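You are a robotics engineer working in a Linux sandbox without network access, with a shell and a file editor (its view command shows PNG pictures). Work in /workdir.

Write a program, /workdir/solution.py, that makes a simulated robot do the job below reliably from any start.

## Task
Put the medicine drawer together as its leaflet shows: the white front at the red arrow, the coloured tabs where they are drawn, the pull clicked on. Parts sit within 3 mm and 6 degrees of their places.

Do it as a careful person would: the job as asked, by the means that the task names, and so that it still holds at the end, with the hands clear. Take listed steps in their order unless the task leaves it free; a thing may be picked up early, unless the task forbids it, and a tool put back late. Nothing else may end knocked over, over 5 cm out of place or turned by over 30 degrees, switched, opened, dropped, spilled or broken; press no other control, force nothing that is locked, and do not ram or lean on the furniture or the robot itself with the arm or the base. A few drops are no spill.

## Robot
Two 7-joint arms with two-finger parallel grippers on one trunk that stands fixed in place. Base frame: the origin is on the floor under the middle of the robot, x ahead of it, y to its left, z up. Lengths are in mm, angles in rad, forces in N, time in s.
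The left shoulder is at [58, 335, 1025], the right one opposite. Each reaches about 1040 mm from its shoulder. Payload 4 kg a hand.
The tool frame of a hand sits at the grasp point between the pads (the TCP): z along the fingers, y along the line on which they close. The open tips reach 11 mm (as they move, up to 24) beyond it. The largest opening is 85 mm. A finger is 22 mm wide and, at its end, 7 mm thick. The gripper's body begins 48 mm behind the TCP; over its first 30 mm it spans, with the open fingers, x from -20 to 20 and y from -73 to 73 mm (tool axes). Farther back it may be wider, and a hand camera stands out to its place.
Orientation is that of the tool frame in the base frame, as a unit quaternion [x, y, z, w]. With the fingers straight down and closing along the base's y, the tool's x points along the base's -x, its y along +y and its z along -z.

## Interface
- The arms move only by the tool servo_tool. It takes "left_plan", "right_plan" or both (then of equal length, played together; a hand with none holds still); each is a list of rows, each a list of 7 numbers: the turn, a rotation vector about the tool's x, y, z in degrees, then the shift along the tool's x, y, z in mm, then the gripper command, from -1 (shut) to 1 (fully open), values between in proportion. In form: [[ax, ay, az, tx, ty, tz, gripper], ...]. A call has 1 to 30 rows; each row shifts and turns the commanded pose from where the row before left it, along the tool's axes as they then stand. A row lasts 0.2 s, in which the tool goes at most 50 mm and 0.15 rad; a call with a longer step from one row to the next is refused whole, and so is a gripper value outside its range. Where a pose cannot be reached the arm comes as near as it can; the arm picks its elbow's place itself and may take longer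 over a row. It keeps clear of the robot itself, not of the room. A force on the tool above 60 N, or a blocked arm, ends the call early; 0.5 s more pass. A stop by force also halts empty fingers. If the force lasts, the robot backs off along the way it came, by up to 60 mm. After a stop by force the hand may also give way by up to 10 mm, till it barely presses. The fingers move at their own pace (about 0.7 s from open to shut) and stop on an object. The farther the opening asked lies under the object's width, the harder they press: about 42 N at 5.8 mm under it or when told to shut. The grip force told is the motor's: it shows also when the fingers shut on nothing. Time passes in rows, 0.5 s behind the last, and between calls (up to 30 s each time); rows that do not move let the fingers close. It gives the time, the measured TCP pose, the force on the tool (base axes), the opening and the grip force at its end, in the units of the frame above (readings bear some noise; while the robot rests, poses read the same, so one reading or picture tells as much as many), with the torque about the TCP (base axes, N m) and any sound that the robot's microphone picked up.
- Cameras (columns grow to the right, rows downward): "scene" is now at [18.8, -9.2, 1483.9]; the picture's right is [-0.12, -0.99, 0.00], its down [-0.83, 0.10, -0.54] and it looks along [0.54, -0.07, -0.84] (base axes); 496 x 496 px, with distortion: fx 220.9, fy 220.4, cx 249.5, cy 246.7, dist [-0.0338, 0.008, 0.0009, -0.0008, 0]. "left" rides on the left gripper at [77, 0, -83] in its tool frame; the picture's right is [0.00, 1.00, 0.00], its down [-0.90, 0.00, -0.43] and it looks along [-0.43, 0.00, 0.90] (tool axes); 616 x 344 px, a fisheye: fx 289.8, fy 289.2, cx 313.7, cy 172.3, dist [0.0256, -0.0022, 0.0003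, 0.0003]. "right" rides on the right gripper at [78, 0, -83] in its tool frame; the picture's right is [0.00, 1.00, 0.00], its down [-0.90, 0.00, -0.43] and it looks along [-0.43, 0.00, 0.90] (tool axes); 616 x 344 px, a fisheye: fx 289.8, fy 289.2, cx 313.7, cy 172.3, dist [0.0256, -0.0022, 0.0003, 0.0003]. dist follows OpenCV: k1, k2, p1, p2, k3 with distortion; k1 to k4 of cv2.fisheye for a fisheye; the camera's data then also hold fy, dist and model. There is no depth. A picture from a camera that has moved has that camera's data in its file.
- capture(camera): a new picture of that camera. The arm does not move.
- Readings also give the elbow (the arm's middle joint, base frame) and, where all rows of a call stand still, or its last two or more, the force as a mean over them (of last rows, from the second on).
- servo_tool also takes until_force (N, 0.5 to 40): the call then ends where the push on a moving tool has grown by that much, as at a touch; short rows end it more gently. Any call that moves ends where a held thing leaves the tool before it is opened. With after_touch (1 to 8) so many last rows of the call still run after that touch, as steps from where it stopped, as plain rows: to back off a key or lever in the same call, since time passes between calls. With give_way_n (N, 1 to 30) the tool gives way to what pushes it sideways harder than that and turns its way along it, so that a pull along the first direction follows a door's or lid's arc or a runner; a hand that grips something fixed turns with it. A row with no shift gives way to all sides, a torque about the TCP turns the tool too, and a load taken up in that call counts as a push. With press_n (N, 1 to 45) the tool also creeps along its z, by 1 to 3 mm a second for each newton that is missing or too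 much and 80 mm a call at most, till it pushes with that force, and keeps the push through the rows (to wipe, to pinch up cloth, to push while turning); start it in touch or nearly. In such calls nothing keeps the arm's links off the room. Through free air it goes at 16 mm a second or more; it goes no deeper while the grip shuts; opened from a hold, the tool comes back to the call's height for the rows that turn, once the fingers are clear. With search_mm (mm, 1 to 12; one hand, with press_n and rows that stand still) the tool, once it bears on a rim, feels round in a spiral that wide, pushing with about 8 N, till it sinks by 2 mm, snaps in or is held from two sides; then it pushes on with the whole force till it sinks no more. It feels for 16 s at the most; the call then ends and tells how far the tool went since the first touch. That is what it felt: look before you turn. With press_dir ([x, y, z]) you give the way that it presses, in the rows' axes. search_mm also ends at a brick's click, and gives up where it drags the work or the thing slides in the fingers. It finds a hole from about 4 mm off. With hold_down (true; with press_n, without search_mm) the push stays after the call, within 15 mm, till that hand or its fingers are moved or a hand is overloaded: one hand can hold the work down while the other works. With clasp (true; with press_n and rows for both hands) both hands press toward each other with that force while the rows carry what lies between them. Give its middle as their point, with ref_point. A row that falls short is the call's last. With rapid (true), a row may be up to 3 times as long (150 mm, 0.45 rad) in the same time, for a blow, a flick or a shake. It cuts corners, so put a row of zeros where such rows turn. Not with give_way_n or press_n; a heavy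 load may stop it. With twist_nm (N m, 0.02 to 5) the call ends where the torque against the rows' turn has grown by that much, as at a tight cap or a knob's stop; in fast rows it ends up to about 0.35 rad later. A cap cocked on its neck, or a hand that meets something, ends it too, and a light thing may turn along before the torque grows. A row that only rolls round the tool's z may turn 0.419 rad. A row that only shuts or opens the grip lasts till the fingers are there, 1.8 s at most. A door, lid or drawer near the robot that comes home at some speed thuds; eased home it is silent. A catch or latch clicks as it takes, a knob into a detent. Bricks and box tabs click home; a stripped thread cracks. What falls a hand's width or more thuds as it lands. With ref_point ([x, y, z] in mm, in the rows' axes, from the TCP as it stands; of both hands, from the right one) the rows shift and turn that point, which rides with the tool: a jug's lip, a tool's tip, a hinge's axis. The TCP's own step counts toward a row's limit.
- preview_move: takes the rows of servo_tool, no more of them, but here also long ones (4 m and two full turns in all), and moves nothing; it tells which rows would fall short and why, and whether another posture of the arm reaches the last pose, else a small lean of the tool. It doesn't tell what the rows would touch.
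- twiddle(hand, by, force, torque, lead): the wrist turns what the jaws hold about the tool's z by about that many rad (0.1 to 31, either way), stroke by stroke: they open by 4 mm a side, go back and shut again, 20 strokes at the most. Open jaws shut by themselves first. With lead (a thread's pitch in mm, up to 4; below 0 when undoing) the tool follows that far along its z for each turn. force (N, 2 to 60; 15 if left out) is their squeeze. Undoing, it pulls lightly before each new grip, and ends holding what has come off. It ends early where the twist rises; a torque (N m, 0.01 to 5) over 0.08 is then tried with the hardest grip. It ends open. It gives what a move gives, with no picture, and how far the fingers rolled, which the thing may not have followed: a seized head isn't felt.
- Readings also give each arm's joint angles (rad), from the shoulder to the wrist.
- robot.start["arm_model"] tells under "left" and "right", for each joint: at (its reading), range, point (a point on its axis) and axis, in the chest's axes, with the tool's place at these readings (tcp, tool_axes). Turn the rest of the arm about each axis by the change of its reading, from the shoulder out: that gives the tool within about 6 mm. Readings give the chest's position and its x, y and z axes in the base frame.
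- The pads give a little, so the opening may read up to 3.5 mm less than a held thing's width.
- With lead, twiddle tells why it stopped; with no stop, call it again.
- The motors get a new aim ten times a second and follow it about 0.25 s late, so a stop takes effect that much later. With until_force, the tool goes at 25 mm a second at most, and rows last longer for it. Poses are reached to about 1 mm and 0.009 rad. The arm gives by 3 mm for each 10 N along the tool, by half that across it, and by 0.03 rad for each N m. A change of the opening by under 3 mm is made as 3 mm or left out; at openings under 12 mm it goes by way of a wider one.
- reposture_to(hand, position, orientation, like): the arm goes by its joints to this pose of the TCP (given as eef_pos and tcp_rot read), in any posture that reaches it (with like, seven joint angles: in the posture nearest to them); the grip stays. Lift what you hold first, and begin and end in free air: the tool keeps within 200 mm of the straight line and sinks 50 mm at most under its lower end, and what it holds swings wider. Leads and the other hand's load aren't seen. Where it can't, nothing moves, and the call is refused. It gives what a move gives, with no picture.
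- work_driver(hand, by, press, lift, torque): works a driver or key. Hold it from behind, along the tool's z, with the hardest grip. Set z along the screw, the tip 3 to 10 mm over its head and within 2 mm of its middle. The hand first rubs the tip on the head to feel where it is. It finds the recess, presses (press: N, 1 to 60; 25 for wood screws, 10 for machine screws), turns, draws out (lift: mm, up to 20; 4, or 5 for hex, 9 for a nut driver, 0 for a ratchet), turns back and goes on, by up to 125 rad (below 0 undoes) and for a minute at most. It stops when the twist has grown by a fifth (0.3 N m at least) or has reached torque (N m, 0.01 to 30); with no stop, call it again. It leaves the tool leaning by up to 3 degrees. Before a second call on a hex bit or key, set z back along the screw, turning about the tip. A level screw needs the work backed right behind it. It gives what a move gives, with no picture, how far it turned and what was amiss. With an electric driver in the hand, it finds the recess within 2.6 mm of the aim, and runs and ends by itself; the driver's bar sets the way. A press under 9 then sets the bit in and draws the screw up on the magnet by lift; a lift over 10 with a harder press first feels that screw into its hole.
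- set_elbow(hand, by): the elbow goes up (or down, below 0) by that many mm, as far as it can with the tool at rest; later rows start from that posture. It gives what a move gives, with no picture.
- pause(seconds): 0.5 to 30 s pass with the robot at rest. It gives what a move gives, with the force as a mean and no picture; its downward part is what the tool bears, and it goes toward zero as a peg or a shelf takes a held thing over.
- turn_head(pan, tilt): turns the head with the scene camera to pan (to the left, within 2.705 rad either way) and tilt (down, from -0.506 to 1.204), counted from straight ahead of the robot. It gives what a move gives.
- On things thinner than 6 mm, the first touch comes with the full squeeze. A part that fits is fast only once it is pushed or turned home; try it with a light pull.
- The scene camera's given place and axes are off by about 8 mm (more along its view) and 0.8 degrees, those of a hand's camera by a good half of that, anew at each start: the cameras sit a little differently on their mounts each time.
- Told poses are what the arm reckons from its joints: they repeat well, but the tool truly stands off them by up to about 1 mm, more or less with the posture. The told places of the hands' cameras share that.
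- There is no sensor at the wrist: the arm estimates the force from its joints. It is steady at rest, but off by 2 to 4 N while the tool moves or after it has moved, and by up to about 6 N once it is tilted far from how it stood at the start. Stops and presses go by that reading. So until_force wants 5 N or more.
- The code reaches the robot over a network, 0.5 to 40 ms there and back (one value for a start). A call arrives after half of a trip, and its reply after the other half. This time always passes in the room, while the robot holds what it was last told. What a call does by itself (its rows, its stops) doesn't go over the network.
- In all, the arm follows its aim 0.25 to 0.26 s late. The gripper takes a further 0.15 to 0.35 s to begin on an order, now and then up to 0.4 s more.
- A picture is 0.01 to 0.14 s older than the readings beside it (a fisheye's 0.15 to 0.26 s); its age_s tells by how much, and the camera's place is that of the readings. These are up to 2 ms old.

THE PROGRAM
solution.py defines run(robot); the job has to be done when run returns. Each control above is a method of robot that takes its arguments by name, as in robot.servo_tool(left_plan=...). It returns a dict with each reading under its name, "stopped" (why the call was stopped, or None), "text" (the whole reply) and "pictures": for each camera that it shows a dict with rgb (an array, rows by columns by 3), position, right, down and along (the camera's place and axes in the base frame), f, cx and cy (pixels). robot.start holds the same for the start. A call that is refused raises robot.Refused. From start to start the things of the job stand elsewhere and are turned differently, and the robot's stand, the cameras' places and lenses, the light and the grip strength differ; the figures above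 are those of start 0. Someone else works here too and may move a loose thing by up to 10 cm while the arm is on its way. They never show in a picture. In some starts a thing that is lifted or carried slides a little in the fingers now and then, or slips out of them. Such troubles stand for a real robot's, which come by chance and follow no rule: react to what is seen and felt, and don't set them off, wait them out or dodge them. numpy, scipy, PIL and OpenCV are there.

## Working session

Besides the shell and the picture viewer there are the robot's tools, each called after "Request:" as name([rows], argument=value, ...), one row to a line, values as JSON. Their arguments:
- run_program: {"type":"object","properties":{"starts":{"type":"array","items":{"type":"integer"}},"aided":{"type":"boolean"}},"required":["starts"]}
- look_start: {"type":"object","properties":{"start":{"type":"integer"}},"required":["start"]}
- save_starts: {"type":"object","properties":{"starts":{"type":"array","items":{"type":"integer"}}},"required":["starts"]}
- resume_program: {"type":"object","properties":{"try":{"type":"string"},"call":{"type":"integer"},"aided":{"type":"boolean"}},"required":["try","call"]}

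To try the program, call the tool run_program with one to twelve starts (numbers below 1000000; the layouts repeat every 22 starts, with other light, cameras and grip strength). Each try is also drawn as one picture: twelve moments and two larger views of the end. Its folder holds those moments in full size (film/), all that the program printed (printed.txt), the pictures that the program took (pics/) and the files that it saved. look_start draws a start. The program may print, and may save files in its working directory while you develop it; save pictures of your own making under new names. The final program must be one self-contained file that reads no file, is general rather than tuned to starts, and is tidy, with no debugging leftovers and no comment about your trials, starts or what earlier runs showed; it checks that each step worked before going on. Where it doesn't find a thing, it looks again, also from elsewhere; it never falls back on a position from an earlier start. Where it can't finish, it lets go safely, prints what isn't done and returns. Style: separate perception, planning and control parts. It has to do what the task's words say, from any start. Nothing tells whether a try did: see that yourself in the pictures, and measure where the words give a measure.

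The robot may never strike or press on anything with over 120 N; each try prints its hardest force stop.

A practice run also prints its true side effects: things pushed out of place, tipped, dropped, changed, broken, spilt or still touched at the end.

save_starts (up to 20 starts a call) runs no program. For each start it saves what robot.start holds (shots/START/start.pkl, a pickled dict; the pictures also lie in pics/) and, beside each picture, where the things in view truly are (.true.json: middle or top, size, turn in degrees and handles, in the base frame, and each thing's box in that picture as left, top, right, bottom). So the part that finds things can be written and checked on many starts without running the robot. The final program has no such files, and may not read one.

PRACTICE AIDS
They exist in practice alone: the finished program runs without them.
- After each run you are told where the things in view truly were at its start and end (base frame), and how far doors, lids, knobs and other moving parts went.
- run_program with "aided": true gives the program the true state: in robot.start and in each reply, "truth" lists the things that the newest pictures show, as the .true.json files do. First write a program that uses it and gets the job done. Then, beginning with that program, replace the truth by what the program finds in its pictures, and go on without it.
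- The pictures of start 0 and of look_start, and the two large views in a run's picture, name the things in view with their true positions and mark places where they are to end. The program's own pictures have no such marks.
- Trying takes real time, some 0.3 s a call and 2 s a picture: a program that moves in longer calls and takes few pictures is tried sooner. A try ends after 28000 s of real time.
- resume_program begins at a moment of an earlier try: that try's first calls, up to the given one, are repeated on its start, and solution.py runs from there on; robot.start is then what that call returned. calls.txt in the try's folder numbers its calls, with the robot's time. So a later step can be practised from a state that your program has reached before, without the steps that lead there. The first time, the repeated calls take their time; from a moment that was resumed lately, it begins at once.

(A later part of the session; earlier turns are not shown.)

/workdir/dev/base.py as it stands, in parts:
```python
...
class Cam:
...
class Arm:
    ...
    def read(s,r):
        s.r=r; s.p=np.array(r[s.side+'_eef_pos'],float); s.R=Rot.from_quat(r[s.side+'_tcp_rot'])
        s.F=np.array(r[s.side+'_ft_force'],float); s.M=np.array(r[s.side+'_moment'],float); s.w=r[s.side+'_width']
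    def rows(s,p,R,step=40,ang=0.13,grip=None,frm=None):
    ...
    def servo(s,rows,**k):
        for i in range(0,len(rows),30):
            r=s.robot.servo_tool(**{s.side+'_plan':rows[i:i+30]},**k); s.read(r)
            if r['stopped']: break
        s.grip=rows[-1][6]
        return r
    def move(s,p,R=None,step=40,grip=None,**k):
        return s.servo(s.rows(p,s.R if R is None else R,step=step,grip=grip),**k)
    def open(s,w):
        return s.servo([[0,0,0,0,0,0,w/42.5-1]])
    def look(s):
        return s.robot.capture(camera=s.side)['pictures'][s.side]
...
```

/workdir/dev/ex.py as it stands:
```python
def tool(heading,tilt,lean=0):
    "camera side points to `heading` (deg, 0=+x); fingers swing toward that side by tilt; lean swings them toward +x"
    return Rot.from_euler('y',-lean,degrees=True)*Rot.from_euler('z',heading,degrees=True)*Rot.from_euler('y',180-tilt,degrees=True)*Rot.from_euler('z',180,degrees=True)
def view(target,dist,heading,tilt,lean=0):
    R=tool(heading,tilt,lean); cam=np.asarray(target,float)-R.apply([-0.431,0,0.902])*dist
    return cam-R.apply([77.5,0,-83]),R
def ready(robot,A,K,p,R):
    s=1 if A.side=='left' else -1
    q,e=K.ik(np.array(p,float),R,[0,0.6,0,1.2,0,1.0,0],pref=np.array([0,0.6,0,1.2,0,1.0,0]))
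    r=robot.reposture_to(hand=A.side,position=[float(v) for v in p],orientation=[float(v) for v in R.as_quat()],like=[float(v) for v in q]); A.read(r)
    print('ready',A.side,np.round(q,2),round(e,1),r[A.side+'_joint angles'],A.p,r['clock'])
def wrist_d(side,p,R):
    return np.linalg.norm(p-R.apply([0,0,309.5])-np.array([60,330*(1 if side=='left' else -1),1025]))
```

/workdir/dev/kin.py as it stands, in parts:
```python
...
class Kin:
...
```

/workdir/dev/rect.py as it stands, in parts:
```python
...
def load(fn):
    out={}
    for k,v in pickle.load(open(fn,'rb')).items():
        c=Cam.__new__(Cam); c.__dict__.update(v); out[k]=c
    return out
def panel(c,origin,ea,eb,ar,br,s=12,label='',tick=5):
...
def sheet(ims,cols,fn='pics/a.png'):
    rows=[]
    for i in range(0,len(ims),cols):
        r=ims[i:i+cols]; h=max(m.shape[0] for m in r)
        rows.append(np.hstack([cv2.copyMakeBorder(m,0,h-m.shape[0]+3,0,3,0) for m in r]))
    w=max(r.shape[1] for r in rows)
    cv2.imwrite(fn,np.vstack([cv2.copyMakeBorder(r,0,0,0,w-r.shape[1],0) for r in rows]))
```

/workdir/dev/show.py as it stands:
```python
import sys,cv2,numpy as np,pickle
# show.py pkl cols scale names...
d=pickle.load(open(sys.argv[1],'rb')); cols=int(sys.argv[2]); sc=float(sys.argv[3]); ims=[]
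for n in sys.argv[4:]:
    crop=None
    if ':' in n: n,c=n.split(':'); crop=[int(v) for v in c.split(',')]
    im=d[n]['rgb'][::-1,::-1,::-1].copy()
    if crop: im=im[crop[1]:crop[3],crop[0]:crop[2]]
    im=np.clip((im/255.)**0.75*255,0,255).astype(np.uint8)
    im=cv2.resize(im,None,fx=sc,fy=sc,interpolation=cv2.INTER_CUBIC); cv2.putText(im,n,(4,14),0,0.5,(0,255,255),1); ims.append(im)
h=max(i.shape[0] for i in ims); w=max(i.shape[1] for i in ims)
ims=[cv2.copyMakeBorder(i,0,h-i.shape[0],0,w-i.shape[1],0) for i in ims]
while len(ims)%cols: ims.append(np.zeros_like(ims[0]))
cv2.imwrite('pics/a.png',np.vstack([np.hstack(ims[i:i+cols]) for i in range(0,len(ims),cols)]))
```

View /workdir/pics/a.png

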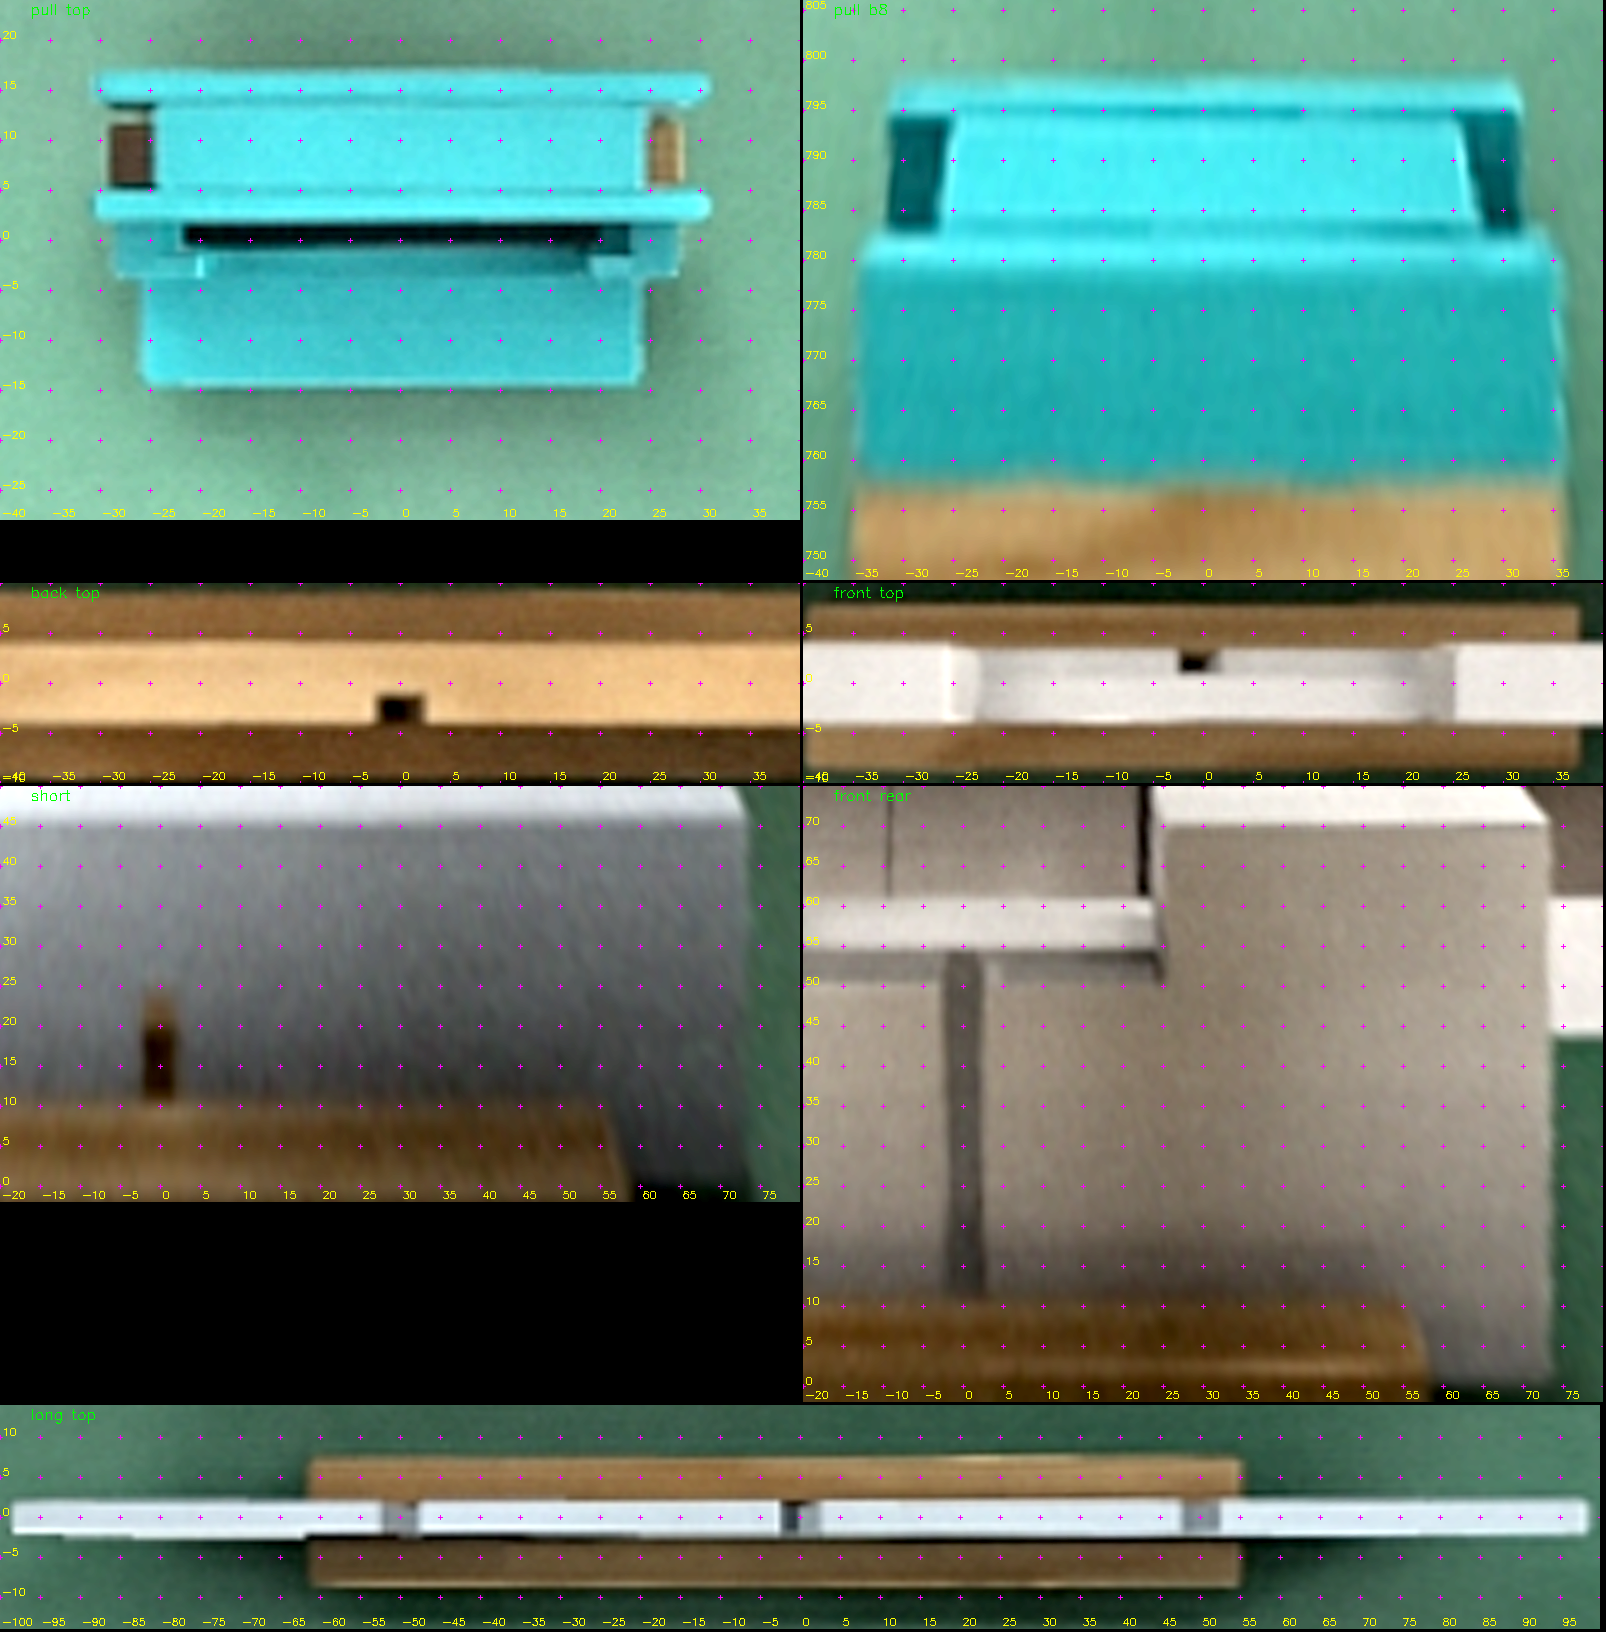

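```bash
cd /workdir; cat > dev/explore5.py <<'EOF'
def run(robot):
    L=Arm(robot,'left'); Rr=Arm(robot,'right'); out={}
    KL=Kin(robot.start,'left'); KR=Kin(robot.start,'right')
    b=[t for t in robot.start['truth'] if t['name']=='long divider'][0]['centre'][1]+135
    ready(robot,L,KL,[600,300,1000],tool(0,25))
    def shot(A,name,t,d,h,tilt,lean=0):
        p,R=view(t,d,h,tilt,lean)
        if wrist_d(A.side,p,R)>730 or p[2]<825: print(name,'skip',p,wrist_d(A.side,p,R)); return
        A.move([p[0],p[1],max(p[2],900)],R)
        r=A.servo(A.rows(p,R)+[[0]*6+[1]]*2)
        pic=A.look(); pic['tcp']=A.p.copy(); pic['quat']=A.R.as_quat(); pic['side']=A.side; out[name]=pic
    shot(L,'plan',[921,b+60,795],150,0,45)
    shot(L,'mid',[965,b+80,865],190,0,65)
    L.move([600,450,1000],tool(0,25))
    ready(robot,Rr,KR,[600,-400,1000],tool(0,25))
    t=[t for t in robot.start['truth'] if t['name']=='teal pull'][0]['centre']
    shot(Rr,'p0',t,170,0,25)
    shot(Rr,'p1',t,200,90,55)
    shot(Rr,'p2',t,200,0,65)
    shot(Rr,'t1',[680,b-200,775],190,90,60)
    pickle.dump(out,open('out.pkl','wb'))
EOF
cat dev/base.py dev/kin.py dev/ex.py dev/explore5.py > solution.py
```

```text
(no output)
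```

Request:
run_program(starts=[6,9,17,4], aided=true)

```text
start 6: the program ran to its end; ended at 30 s after 12 calls; force stops 0; side effects: none; picture: runs/007_start6/film.png
truly, at the start (base frame, mm): drawer front middle [560.0, 175.0, 786.0], turned -90.0 degrees; drawer back middle [620.0, 175.0, 776.0], turned 90.0 degrees; long divider middle [680.0, -165.0, 774.0], turned 0.0 degrees; short divider middle [680.0, 175.0, 774.0], turned -90.0 degrees; red index tab middle [680.0, -230.0, 775.0], turned -90.0 degrees; short divider middle [800.0, 175.0, 774.0], turned -90.0 degrees; yellow index tab middle [740.0, -230.0, 775.0], turned -90.0 degrees; short divider middle [740.0, 175.0, 774.0], turned -90.0 degrees; blue index tab middle [800.0, -230.0, 775.0], turned -90.0 degrees; name plate middle [670.0, -298.0, 769.0], turned -90.0 degrees; teal pull middle [576.0, -217.0, 775.0], turned -117.0 degrees; folded green t-shirt middle [661.0, -475.0, 771.0], turned -89.0 degrees; folded green t-shirt middle [660.0, -484.0, 750.0], turned -91.0 degrees; medicine drawer carcass middle [690.0, -30.0, 778.0], turned -90.0 degrees; plaster pack middle [565.0, 370.0, 748.0], turned -87.0 degrees; drawer parts board middle [680.0, -30.0, 760.0], turned -90.0 degrees
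truly, at the end (base frame, mm): drawer front middle [560.0, 175.0, 786.0], turned -90.0 degrees; drawer back middle [620.0, 175.0, 776.0], turned 90.0 degrees; long divider middle [680.0, -165.0, 774.0], turned 0.0 degrees; short divider middle [680.0, 175.0, 774.0], turned -90.0 degrees; red index tab middle [680.0, -230.0, 775.0], turned -90.0 degrees; short divider middle [800.0, 175.0, 774.0], turned -90.0 degrees; yellow index tab middle [740.0, -230.0, 775.0], turned -90.0 degrees; short divider middle [740.0, 175.0, 774.0], turned -90.0 degrees; blue index tab middle [800.0, -230.0, 775.0], turned -90.0 degrees; name plate middle [670.0, -298.0, 769.0], turned -90.0 degrees; teal pull middle [576.0, -217.0, 775.0], turned -117.0 degrees; folded green t-shirt middle [661.0, -475.0, 771.0], turned -89.0 degrees; folded green t-shirt middle [660.0, -484.0, 750.0], turned -91.0 degrees; plaster pack middle [565.0, 370.0, 748.0], turned -87.0 degrees; gauze pack middle [640.0, 365.0, 748.0], turned -94.0 degrees; ointment pack middle [715.0, 370.0, 748.0], turned -88.0 degrees
ready left [ 0.07  0.32 -0.    1.73  0.05  0.66 -0.1 ] 0.0 [0.086, 0.316, 0.021, 1.728, 0.035, 0.663, -0.089] [ 600.1  299.5 1000.3] 8.2
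plan skip [874.93199321  30.         822.89536252] 667.5287803608823
ready right [-0.2   0.33 -0.04  1.71 -0.09  0.67  0.23] 0.0 [-0.218, 0.328, -0.063, 1.714, -0.075, 0.67, 0.215] [ 599.4 -400.4 1000. ] 22.7
p2 skip [ 491.40240042 -217.          824.04789644] 201.1494981296207
t1 skip [ 680.         -304.34432519  822.99185152] 667.3687160836524

start 9: the program ran to its end; ended at 37 s after 15 calls; force stops 0; side effects: none; picture: runs/007_start9/film.png
truly, at the start (base frame, mm): drawer front middle [560.0, 275.0, 786.0], turned -90.0 degrees; drawer back middle [620.0, 275.0, 776.0], turned 90.0 degrees; long divider middle [680.0, -65.0, 774.0], turned 0.0 degrees; short divider middle [680.0, 275.0, 774.0], turned -90.0 degrees; red index tab middle [680.0, -130.0, 775.0], turned -90.0 degrees; short divider middle [800.0, 275.0, 774.0], turned -90.0 degrees; yellow index tab middle [740.0, -130.0, 775.0], turned -90.0 degrees; short divider middle [740.0, 275.0, 774.0], turned -90.0 degrees; blue index tab middle [800.0, -130.0, 775.0], turned -90.0 degrees; name plate middle [670.0, -198.0, 769.0], turned -90.0 degrees; teal pull middle [604.0, -115.0, 776.0], turned 94.0 degrees; folded green t-shirt middle [661.0, -375.0, 771.0], turned -89.0 degrees; folded green t-shirt middle [660.0, -384.0, 750.0], turned -91.0 degrees; medicine drawer carcass middle [690.0, 70.0, 778.0], turned -90.0 degrees; drawer parts board middle [680.0, 70.0, 760.0], turned -90.0 degrees; plaster pack middle [565.0, 470.0, 748.0], turned -87.0 degrees
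truly, at the end (base frame, mm): drawer front middle [560.0, 275.0, 786.0], turned -90.0 degrees; drawer back middle [620.0, 275.0, 776.0], turned 90.0 degrees; long divider middle [680.0, -65.0, 774.0], turned 0.0 degrees; short divider middle [680.0, 275.0, 774.0], turned -90.0 degrees; red index tab middle [680.0, -130.0, 775.0], turned -90.0 degrees; short divider middle [800.0, 275.0, 774.0], turned -90.0 degrees; yellow index tab middle [740.0, -130.0, 775.0], turned -90.0 degrees; short divider middle [740.0, 275.0, 774.0], turned -90.0 degrees; blue index tab middle [800.0, -130.0, 775.0], turned -90.0 degrees; name plate middle [670.0, -198.0, 769.0], turned -90.0 degrees; teal pull middle [604.0, -115.0, 776.0], turned 94.0 degrees; plaster pack middle [565.0, 470.0, 748.0], turned -87.0 degrees; gauze pack middle [640.0, 465.0, 748.0], turned -94.0 degrees; medicine drawer carcass middle [690.0, 70.0, 778.0], turned -90.0 degrees; drawer parts board middle [680.0, 70.0, 760.0], turned -90.0 degrees; ointment pack middle [715.0, 470.0, 748.0], turned -88.0 degrees
ready left [ 0.07  0.32 -0.    1.73  0.05  0.66 -0.1 ] 0.0 [0.068, 0.316, 0.0, 1.731, 0.042, 0.656, -0.091] [600.  300.1 999.9] 9.0
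plan skip [874.93199321 130.         822.89536252] 628.9631726978034
ready right [-0.2   0.33 -0.04  1.71 -0.09  0.67  0.23] 0.0 [-0.211, 0.33, -0.052, 1.709, -0.086, 0.677, 0.223] [ 600.2 -399.6 1000.1] 22.4
t1 skip [ 680.         -204.34432519  822.99185152] 637.8911863912153

start 17: the program ran to its end; ended at 35 s after 15 calls; force stops 0; side effects: none; picture: runs/007_start17/film.png
truly, at the start (base frame, mm): drawer front middle [560.0, 125.0, 786.0], turned -90.0 degrees; drawer back middle [620.0, 125.0, 776.0], turned 90.0 degrees; long divider middle [680.0, -215.0, 774.0], turned 0.0 degrees; short divider middle [680.0, 125.0, 774.0], turned -90.0 degrees; red index tab middle [680.0, -280.0, 775.0], turned -90.0 degrees; short divider middle [800.0, 125.0, 774.0], turned -90.0 degrees; yellow index tab middle [740.0, -280.0, 775.0], turned -90.0 degrees; short divider middle [740.0, 125.0, 774.0], turned -90.0 degrees; blue index tab middle [800.0, -280.0, 775.0], turned -90.0 degrees; name plate middle [670.0, -348.0, 769.0], turned -90.0 degrees; teal pull middle [565.0, -284.0, 776.0], turned -121.0 degrees; medicine drawer carcass middle [690.0, -80.0, 778.0], turned -90.0 degrees; drawer parts board middle [680.0, -80.0, 760.0], turned -90.0 degrees; folded green t-shirt middle [661.0, -525.0, 771.0], turned -89.0 degrees; folded green t-shirt middle [660.0, -534.0, 750.0], turned -91.0 degrees; plaster pack middle [565.0, 320.0, 748.0], turned -87.0 degrees
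truly, at the end (base frame, mm): drawer front middle [560.0, 125.0, 786.0], turned -90.0 degrees; drawer back middle [620.0, 125.0, 776.0], turned 90.0 degrees; long divider middle [680.0, -215.0, 774.0], turned 0.0 degrees; short divider middle [680.0, 125.0, 774.0], turned -90.0 degrees; red index tab middle [680.0, -280.0, 775.0], turned -90.0 degrees; short divider middle [800.0, 125.0, 774.0], turned -90.0 degrees; yellow index tab middle [740.0, -280.0, 775.0], turned -90.0 degrees; short divider middle [740.0, 125.0, 774.0], turned -90.0 degrees; blue index tab middle [800.0, -280.0, 775.0], turned -90.0 degrees; name plate middle [670.0, -348.0, 769.0], turned -90.0 degrees; teal pull middle [565.0, -284.0, 776.0], turned -121.0 degrees; plaster pack middle [565.0, 320.0, 748.0], turned -87.0 degrees; folded green t-shirt middle [661.0, -525.0, 771.0], turned -89.0 degrees; gauze pack middle [640.0, 315.0, 748.0], turned -94.0 degrees; folded green t-shirt middle [660.0, -534.0, 750.0], turned -91.0 degrees; ointment pack middle [715.0, 320.0, 748.0], turned -88.0 degrees
ready left [ 0.07  0.32 -0.    1.73  0.05  0.66 -0.1 ] 0.0 [0.089, 0.316, 0.024, 1.731, 0.035, 0.658, -0.084] [600.1 300.1 999.7] 8.1
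plan skip [874.93199321 -20.         822.89536252] 691.4439041672773
ready right [-0.2   0.33 -0.04  1.71 -0.09  0.67  0.23] 0.0 [-0.206, 0.33, -0.047, 1.712, -0.086, 0.674, 0.22] [ 600.  -399.8  999.9] 23.8
t1 skip [ 680.         -354.34432519  822.99185152] 687.1091048537473

start 4: the program ran to its end; ended at 34 s after 12 calls; force stops 0; side effects: none; picture: runs/007_start4/film.png
truly, at the start (base frame, mm): drawer front middle [560.0, 225.0, 786.0], turned -90.0 degrees; drawer back middle [620.0, 225.0, 776.0], turned 90.0 degrees; long divider middle [680.0, -115.0, 774.0], turned 0.0 degrees; short divider middle [680.0, 225.0, 774.0], turned -90.0 degrees; red index tab middle [680.0, -180.0, 775.0], turned -90.0 degrees; short divider middle [800.0, 225.0, 774.0], turned -90.0 degrees; yellow index tab middle [740.0, -180.0, 775.0], turned -90.0 degrees; short divider middle [740.0, 225.0, 774.0], turned -90.0 degrees; blue index tab middle [800.0, -180.0, 775.0], turned -90.0 degrees; name plate middle [670.0, -248.0, 769.0], turned -90.0 degrees; teal pull middle [549.0, -202.0, 771.0], turned -46.0 degrees; folded green t-shirt middle [661.0, -425.0, 771.0], turned -89.0 degrees; folded green t-shirt middle [660.0, -434.0, 750.0], turned -91.0 degrees; medicine drawer carcass middle [690.0, 20.0, 778.0], turned -90.0 degrees; drawer parts board middle [680.0, 20.0, 760.0], turned -90.0 degrees; plaster pack middle [565.0, 420.0, 748.0], turned -87.0 degrees
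truly, at the end (base frame, mm): drawer front middle [560.0, 225.0, 786.0], turned -90.0 degrees; drawer back middle [620.0, 225.0, 776.0], turned 90.0 degrees; long divider middle [680.0, -115.0, 774.0], turned 0.0 degrees; short divider middle [680.0, 225.0, 774.0], turned -90.0 degrees; red index tab middle [680.0, -180.0, 775.0], turned -90.0 degrees; short divider middle [800.0, 225.0, 774.0], turned -90.0 degrees; yellow index tab middle [740.0, -180.0, 775.0], turned -90.0 degrees; short divider middle [740.0, 225.0, 774.0], turned -90.0 degrees; blue index tab middle [800.0, -180.0, 775.0], turned -90.0 degrees; name plate middle [670.0, -248.0, 769.0], turned -90.0 degrees; teal pull middle [549.0, -202.0, 771.0], turned -46.0 degrees; folded green t-shirt middle [661.0, -425.0, 771.0], turned -89.0 degrees; folded green t-shirt middle [660.0, -434.0, 750.0], turned -91.0 degrees; plaster pack middle [565.0, 420.0, 748.0], turned -87.0 degrees; gauze pack middle [640.0, 415.0, 748.0], turned -94.0 degrees; ointment pack middle [715.0, 420.0, 748.0], turned -88.0 degrees
ready left [ 0.07  0.32 -0.    1.73  0.05  0.66 -0.1 ] 0.0 [0.093, 0.316, 0.028, 1.73, 0.035, 0.661, -0.089] [ 600.   300.2 1000.2] 8.2
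plan skip [874.93199321  80.         822.89536252] 646.6024069009386
ready right [-0.2   0.33 -0.04  1.71 -0.09  0.67  0.23] 0.0 [-0.18, 0.328, -0.012, 1.712, -0.105, 0.677, 0.237] [ 600.2 -400.1 1000.1] 25.5
p2 skip [ 464.40240042 -202.          820.04789644] 192.9604286693982
t1 skip [ 680.         -254.34432519  822.99185152] 650.8787017881039
```

```bash
cd /workdir; python3 -c "
import pickle
o={}
for s in (6,9,17,4):
    for k,v in pickle.load(open(f'runs/007_start{s}/out.pkl','rb')).items(): o[f'{k}_{s}']=v
pickle.dump(o,open('dev/o7.pkl','wb'))
import cv2,numpy as np
def g(n,c,s): 
    im=o[n]['rgb'][c[1]:c[3],c[0]:c[2],::-1]; im=np.clip((im/255.)**0.8*270,0,255).astype(np.uint8)
    im=cv2.resize(im,None,fx=s,fy=s,interpolation=cv2.INTER_CUBIC); cv2.putText(im,n,(4,14),0,0.5,(0,255,255),1); return im
a=np.hstack([g(f'mid_{s}',(160,0,460,344),1.5) for s in (6,9,17,4)])
b=np.hstack([g(f'p0_{s}',(235,105,385,245),3) for s in (6,9,17,4)])
c=np.hstack([g(f'p1_{s}',(235,105,385,245),3) for s in (6,9,17,4)])
cv2.imwrite('pics/a.png',np.vstack([a,b,c]))
"
```

```text
(no output)
```

View /workdir/pics/a.png

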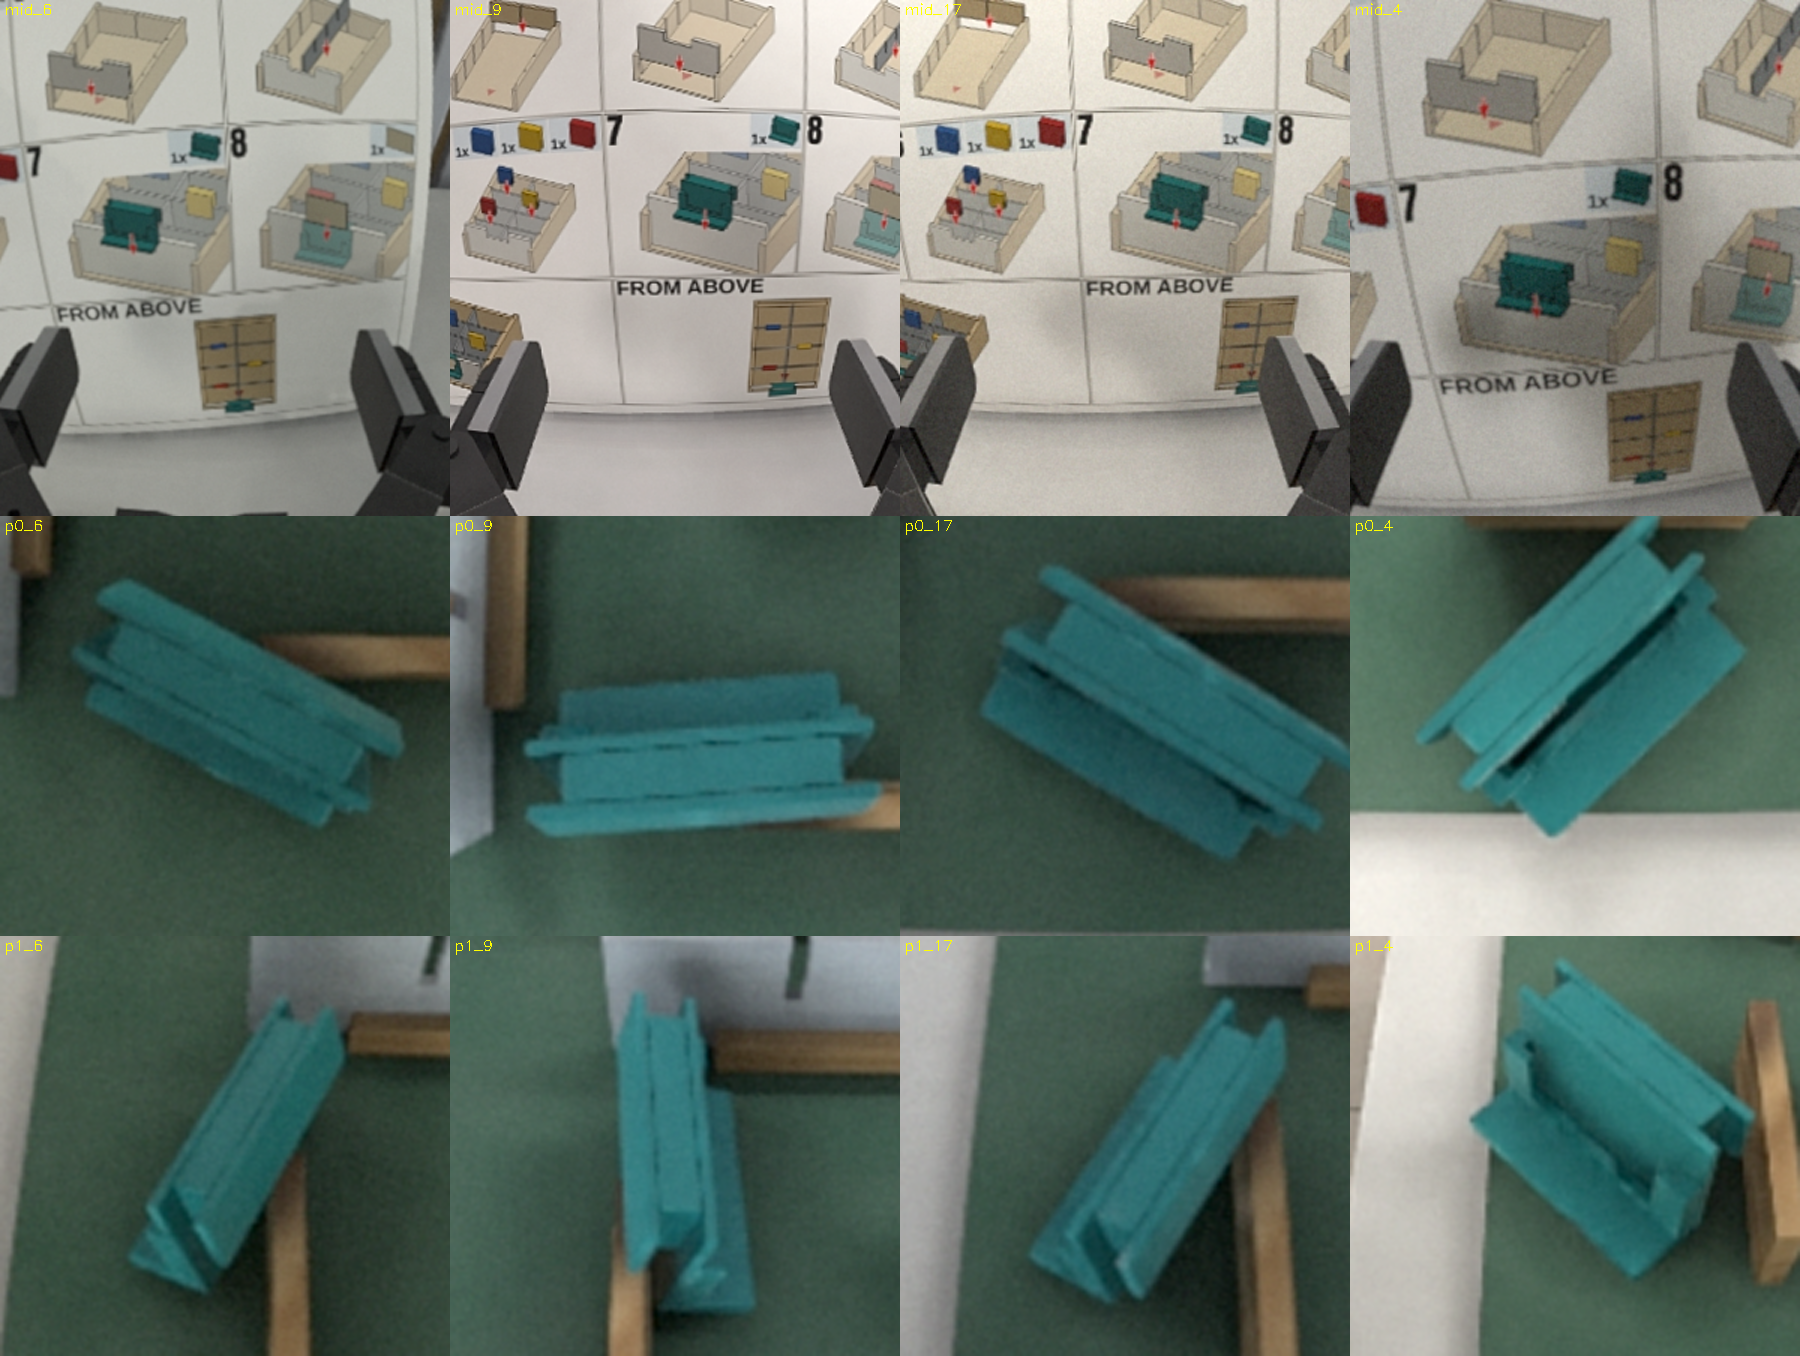

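```bash
cd /workdir; python3 -c "
exec(open('dev/rect.py').read())
o=pickle.load(open('dev/o7.pkl','rb'))
t=np.radians(30); up=np.array([np.sin(t),0,np.cos(t)]); Rz=Rot.from_euler('z',1,degrees=True)
ims=[]
for n,b in (('mid_9',70),('mid_6',-30)):
    c=Cam(o[n]); ims.append(panel(c,[968,b+171,873],Rz.apply([0,-1,0]),Rz.apply(up),(60,150),(-140,-30),8,n,tick=10))
sheet(ims,2)
"
```

```text
(no output)
```

View /workdir/pics/a.png

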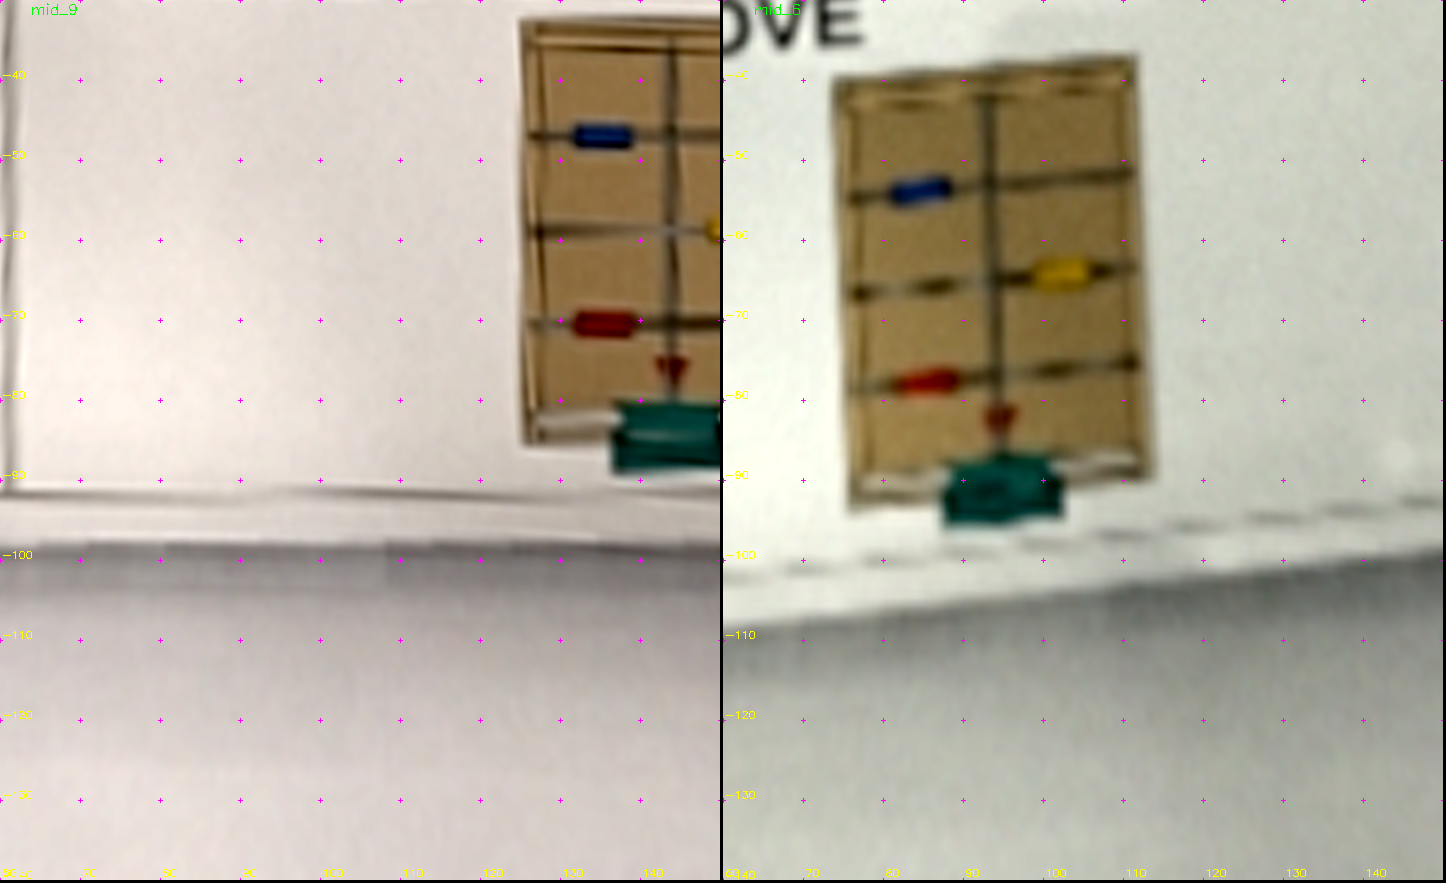

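```bash
cd /workdir; cat > dev/explore6.py <<'EOF'
def run(robot):
    L=Arm(robot,'left'); Rr=Arm(robot,'right'); out={}
    f=open('log.txt','w')
    def log(*a): print(*a,file=f); f.flush()
    np.set_printoptions(precision=2,suppress=True,linewidth=200)
    KL=Kin(robot.start,'left'); KR=Kin(robot.start,'right')
    ready(robot,L,KL,[600,300,1000],tool(-90,35))
    still=[[0]*6+[1]]
    R=tool(-90,35); p=np.array([690,50,900.])
    L.servo(L.rows(p,R)+still*2); 
    def rep(tag,pp,RR): log(tag,L.p-pp,np.degrees((L.R*RR.inv()).as_rotvec()),L.F,L.M,L.r['clock'])
    rep('arrive',p,R)
    for i in range(3): L.servo(still); rep('still',p,R)
    for ax in range(3):
        for d in [0.3]*4+[-0.3]*4+[2,-2]:
            v=np.zeros(3); v[ax]=d; p=p+v
            L.servo([[0,0,0]+[float(x) for x in R.inv().apply(v)]+[1]]); rep(f'ax{ax} {d}',p,R)
    for d in [0.1]*3+[-0.1]*3:
        w=R.inv().apply([0,0,d]); R=R*Rot.from_rotvec(np.radians(w))
        L.servo([[float(x) for x in w]+[0,0,0,1]]); rep(f'yaw {d}',p,R)
    for d in [-5]*4+[5]*2:
        v=np.array([0,0,d]); p=p+v
        L.servo([[0,0,0]+[float(x) for x in R.inv().apply(v)]+[1]],until_force=6); rep(f'down {d}',p,R)
    for w in (30,16,8,0):
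        L.open(w); L.servo([[0]*6+[L.grip]]*2); log('open',w,L.w,L.r['left_grasp_force']); out['w%d'%w]=L.look()
    log(L.r['text'])
    pickle.dump(out,open('out.pkl','wb'))
EOF
cat dev/base.py dev/kin.py dev/ex.py dev/explore6.py > solution.py
```

```text
(no output)
```

Request:
run_program(starts=[0])

```text
start 0: the program ran to its end; ended at 56 s after 59 calls; force stops 0; side effects: none; picture: runs/008_start0/film.png
truly, at the start (base frame, mm): drawer front middle [560.0, 225.0, 786.0], turned -90.0 degrees; drawer back middle [620.0, 225.0, 776.0], turned 90.0 degrees; long divider middle [680.0, -115.0, 774.0], turned 0.0 degrees; short divider middle [680.0, 225.0, 774.0], turned -90.0 degrees; red index tab middle [680.0, -180.0, 775.0], turned -90.0 degrees; short divider middle [800.0, 225.0, 774.0], turned -90.0 degrees; yellow index tab middle [740.0, -180.0, 775.0], turned -90.0 degrees; short divider middle [740.0, 225.0, 774.0], turned -90.0 degrees; blue index tab middle [800.0, -180.0, 775.0], turned -90.0 degrees; name plate middle [670.0, -248.0, 769.0], turned -90.0 degrees; teal pull middle [580.0, -205.0, 779.0], turned -90.0 degrees; plaster pack middle [565.0, 420.0, 748.0], turned -87.0 degrees; gauze pack middle [640.0, 415.0, 748.0], turned -94.0 degrees; ointment pack middle [715.0, 420.0, 748.0], turned -88.0 degrees
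truly, at the end (base frame, mm): drawer front middle [560.0, 225.0, 786.0], turned -90.0 degrees; drawer back middle [620.0, 225.0, 776.0], turned 90.0 degrees; long divider middle [680.0, -115.0, 774.0], turned 0.0 degrees; short divider middle [680.0, 225.0, 774.0], turned -90.0 degrees; red index tab middle [680.0, -180.0, 775.0], turned -90.0 degrees; short divider middle [800.0, 225.0, 774.0], turned -90.0 degrees; yellow index tab middle [740.0, -180.0, 775.0], turned -90.0 degrees; short divider middle [740.0, 225.0, 774.0], turned -90.0 degrees; blue index tab middle [800.0, -180.0, 775.0], turned -90.0 degrees; name plate middle [670.0, -248.0, 769.0], turned -90.0 degrees; teal pull middle [580.0, -205.0, 779.0], turned -90.0 degrees; medicine drawer carcass middle [690.0, 20.0, 778.0], turned -90.0 degrees; drawer parts board middle [680.0, 20.0, 760.0], turned -90.0 degrees; medicine drawer leaflet middle [964.0, 188.0, 873.0], turned -88.0 degrees; gauze pack middle [640.0, 415.0, 748.0], turned -94.0 degrees; ointment pack middle [715.0, 420.0, 748.0], turned -88.0 degrees
ready left [-0.61  0.78 -0.72  1.21 -0.13  1.33  1.66] 0.0 [-0.618, 0.777, -0.721, 1.213, -0.129, 1.323, 1.651] [ 599.8  299.7 1000. ] 12.2
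```

```bash
cd /workdir; D=$(ls -d runs/* | tail -1); head -55 $D/log.txt; python3 dev/show.py $D/out.pkl 2 1 w30 w16 w8 w0
```

```text
arrive [-1.  -0.8  0.6] [ 0.1   0.13 -0.13] [0.1 0.2 0.5] [-0.1  -0.02 -0.12] 14.8
still [-1.  -0.7  0.9] [ 0.1  -0.02 -0.08] [0.1 0.3 0.5] [-0.11 -0.01 -0.12] 15.5
still [-1.  -0.7  0.8] [ 0.1  -0.02 -0.08] [0.2 0.2 0.5] [-0.1  -0.01 -0.13] 16.2
still [-1.  -0.6  0.8] [ 0.1  -0.02 -0.08] [0.2 0.3 0.5] [-0.1  -0.01 -0.12] 16.9
ax0 0.3 [-1.3 -0.7  0.8] [ 0.1  -0.02 -0.08] [0.1 0.2 0.5] [-0.09 -0.02 -0.12] 17.6
ax0 0.3 [-1.6 -0.7  0.8] [ 0.1  -0.02 -0.08] [0.2 0.2 0.5] [-0.11  0.   -0.12] 18.4
ax0 0.3 [-0.7 -0.7  0.8] [ 0.1  -0.02 -0.08] [0.4 0.5 0.8] [-0.05  0.06 -0.13] 19.1
ax0 0.3 [-1.1 -0.7  0.7] [ 0.1  -0.02 -0.08] [0.5 0.5 0.8] [-0.06  0.08 -0.14] 19.8
ax0 -0.3 [-0.8 -0.7  0.8] [ 0.1  -0.02 -0.08] [0.5 0.5 0.7] [-0.06  0.08 -0.14] 20.5
ax0 -0.3 [-0.5 -0.7  0.8] [ 0.1  -0.02 -0.08] [0.5 0.6 0.9] [-0.06  0.08 -0.15] 21.3
ax0 -0.3 [-1.5 -0.7  0.7] [ 0.1   0.13 -0.13] [0.7 1.2 0.7] [-0.06  0.09 -0.1 ] 22.0
ax0 -0.3 [-1.1 -0.7  0.8] [ 0.1  -0.02 -0.08] [0.6 1.2 0.7] [-0.05  0.09 -0.09] 22.7
ax0 2 [-0.9 -0.8  0.9] [ 0.1  -0.02 -0.08] [0.2 1.7 0.6] [-0.22 -0.02 -0.1 ] 23.4
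ax0 -2 [-1.3 -0.3  0.4] [ 0.1   0.13 -0.13] [0.5 0.9 0.9] [ 0.01  0.15 -0.15] 24.1
ax1 0.3 [-1.1 -0.6  0.6] [ 0.1  -0.02 -0.08] [0.6 0.8 0.9] [ 0.02  0.15 -0.16] 24.9
ax1 0.3 [-0.9 -0.2  0.7] [ 0.1   0.13 -0.13] [0.5 0.8 0.3] [-0.12  0.09 -0.07] 25.6
ax1 0.3 [-0.8 -0.5  0.7] [ 0.1  -0.02 -0.08] [0.5 0.9 0.3] [-0.11  0.07 -0.05] 26.3
ax1 0.3 [-0.9 -0.8  0.7] [ 0.1  -0.02 -0.08] [0.5 0.8 0.4] [-0.11  0.07 -0.07] 27.0
ax1 -0.3 [-0.9 -0.5  0.7] [ 0.1  -0.02 -0.08] [0.5 0.9 0.4] [-0.11  0.07 -0.08] 27.8
ax1 -0.3 [-0.9 -0.2  0.7] [ 0.1  -0.02 -0.08] [0.5 0.8 0.4] [-0.12  0.08 -0.09] 28.5
ax1 -0.3 [-0.8  0.1  0.7] [ 0.1  -0.02 -0.08] [0.5 0.8 0.3] [-0.1   0.06 -0.06] 29.2
ax1 -0.3 [-1.  -0.6  0.7] [ 0.1  -0.02 -0.08] [0.2 0.5 0.5] [-0.04  0.08  0.02] 29.9
ax1 2 [-0.9 -0.3  0.6] [ 0.1   0.13 -0.13] [ 0.4 -0.3  0.2] [ 0.14 -0.06 -0.1 ] 30.6
ax1 -2 [-0.8 -0.5  0.7] [ 0.1  -0.02 -0.08] [ 0.5 -0.1  0.3] [ 0.11 -0.05 -0.1 ] 31.4
ax2 0.3 [-1.  -0.4  0.9] [ 0.1  -0.02 -0.08] [ 0.6 -0.6  0.1] [ 0.25  0.01 -0.24] 32.1
ax2 0.3 [-1.  -0.4  0.7] [ 0.1  -0.02 -0.08] [ 0.5 -0.7  0.2] [ 0.25  0.02 -0.24] 32.8
ax2 0.3 [-1.  -0.3  0.3] [ 0.1  -0.02 -0.08] [ 0.6 -0.6  0.1] [ 0.27  0.03 -0.24] 33.5
ax2 0.3 [-1.  -0.4  0. ] [ 0.1  -0.02 -0.08] [ 0.5 -0.6  0.2] [ 0.24  0.   -0.23] 34.2
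ax2 -0.3 [-1.  -0.4  0.3] [ 0.1  -0.02 -0.08] [ 0.6 -0.6  0.3] [ 0.26  0.01 -0.22] 35.0
ax2 -0.3 [-1.  -0.4  0.6] [ 0.1  -0.02 -0.08] [ 0.6 -0.6  0.1] [ 0.25  0.01 -0.24] 35.7
ax2 -0.3 [-1.  -0.4  0.9] [ 0.1  -0.02 -0.08] [ 0.7 -0.7  0.2] [ 0.27  0.02 -0.24] 36.4
ax2 -0.3 [-1.  -0.4  1.2] [ 0.1  -0.02 -0.08] [ 0.7 -0.7  0.2] [ 0.27  0.03 -0.24] 37.1
ax2 2 [-1.1 -0.5  0.5] [ 0.1  -0.02 -0.08] [ 0.4 -1.1  0.5] [ 0.23  0.07 -0.16] 37.9
ax2 -2 [-1.2 -0.4  0.3] [ 0.1   0.13 -0.13] [ 0.  -1.7  0.3] [ 0.34 -0.04  0.  ] 38.6
yaw 0.1 [-1.1 -0.4  0.5] [ 0.1  -0.02 -0.18] [ 0.  -1.7  0.3] [ 0.33 -0.03 -0.01] 39.3
yaw 0.1 [-1.1 -0.4  0.6] [ 0.1  -0.02 -0.28] [ 0.1 -1.8  0.3] [ 0.34 -0.04 -0.01] 40.0
yaw 0.1 [-1.1 -0.4  0.5] [ 0.1  -0.02 -0.38] [ 0.  -1.7  0.3] [ 0.33 -0.02 -0.01] 40.8
yaw -0.1 [-1.1 -0.4  0.5] [ 0.1  -0.02 -0.28] [-0.1 -1.7  0.3] [ 0.31 -0.04  0.  ] 41.5
yaw -0.1 [-1.1 -0.4  0.5] [ 0.1  -0.02 -0.18] [ 0.  -1.7  0.3] [ 0.33 -0.03 -0.01] 42.2
yaw -0.1 [-1.1 -0.4  0.5] [ 0.1  -0.02 -0.08] [ 0.  -1.7  0.3] [ 0.32 -0.02  0.01] 42.9
down -5 [-0.8 -0.7  0.8] [ 0.1  -0.02 -0.08] [ 0.1 -1.3  1.1] [0.29 0.   0.  ] 43.7
down -5 [-0.3 -0.3  1.3] [ 0.1  -0.02 -0.08] [ 1.2 -1.3  2.2] [ 0.29  0.09 -0.17] 44.4
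down -5 [-1.4 -0.4  1.2] [ 0.1  -0.02 -0.08] [-0.2 -0.7  0.7] [ 0.1  -0.06 -0.01] 45.1
down -5 [-1.1 -0.5  0.7] [ 0.1   0.13 -0.13] [ 0.8 -1.   1.1] [ 0.06  0.09 -0.07] 45.8
down 5 [-0.6 -0.2  1.8] [ 0.1  -0.02 -0.08] [ 0.7 -0.6  1.2] [ 0.11  0.03 -0.24] 46.5
down 5 [-0.8 -0.3  0.9] [ 0.1  -0.02 -0.08] [1.  0.  0.6] [ 0.09  0.1  -0.39] 47.3
open 30 30.3 0.0
open 16 16.3 0.0
open 8 8.8 0.1
open 0 0.0 33.7
clock: 55.7
left_eef_pos: [689.1, 49.7, 890.9]
left_tcp_rot: [-0.674, 0.675, -0.212, -0.212]
left_ft_force: [1.1, -0.1, 0.5]
left_mean force: [1.03, -0.13, 0.51]
```

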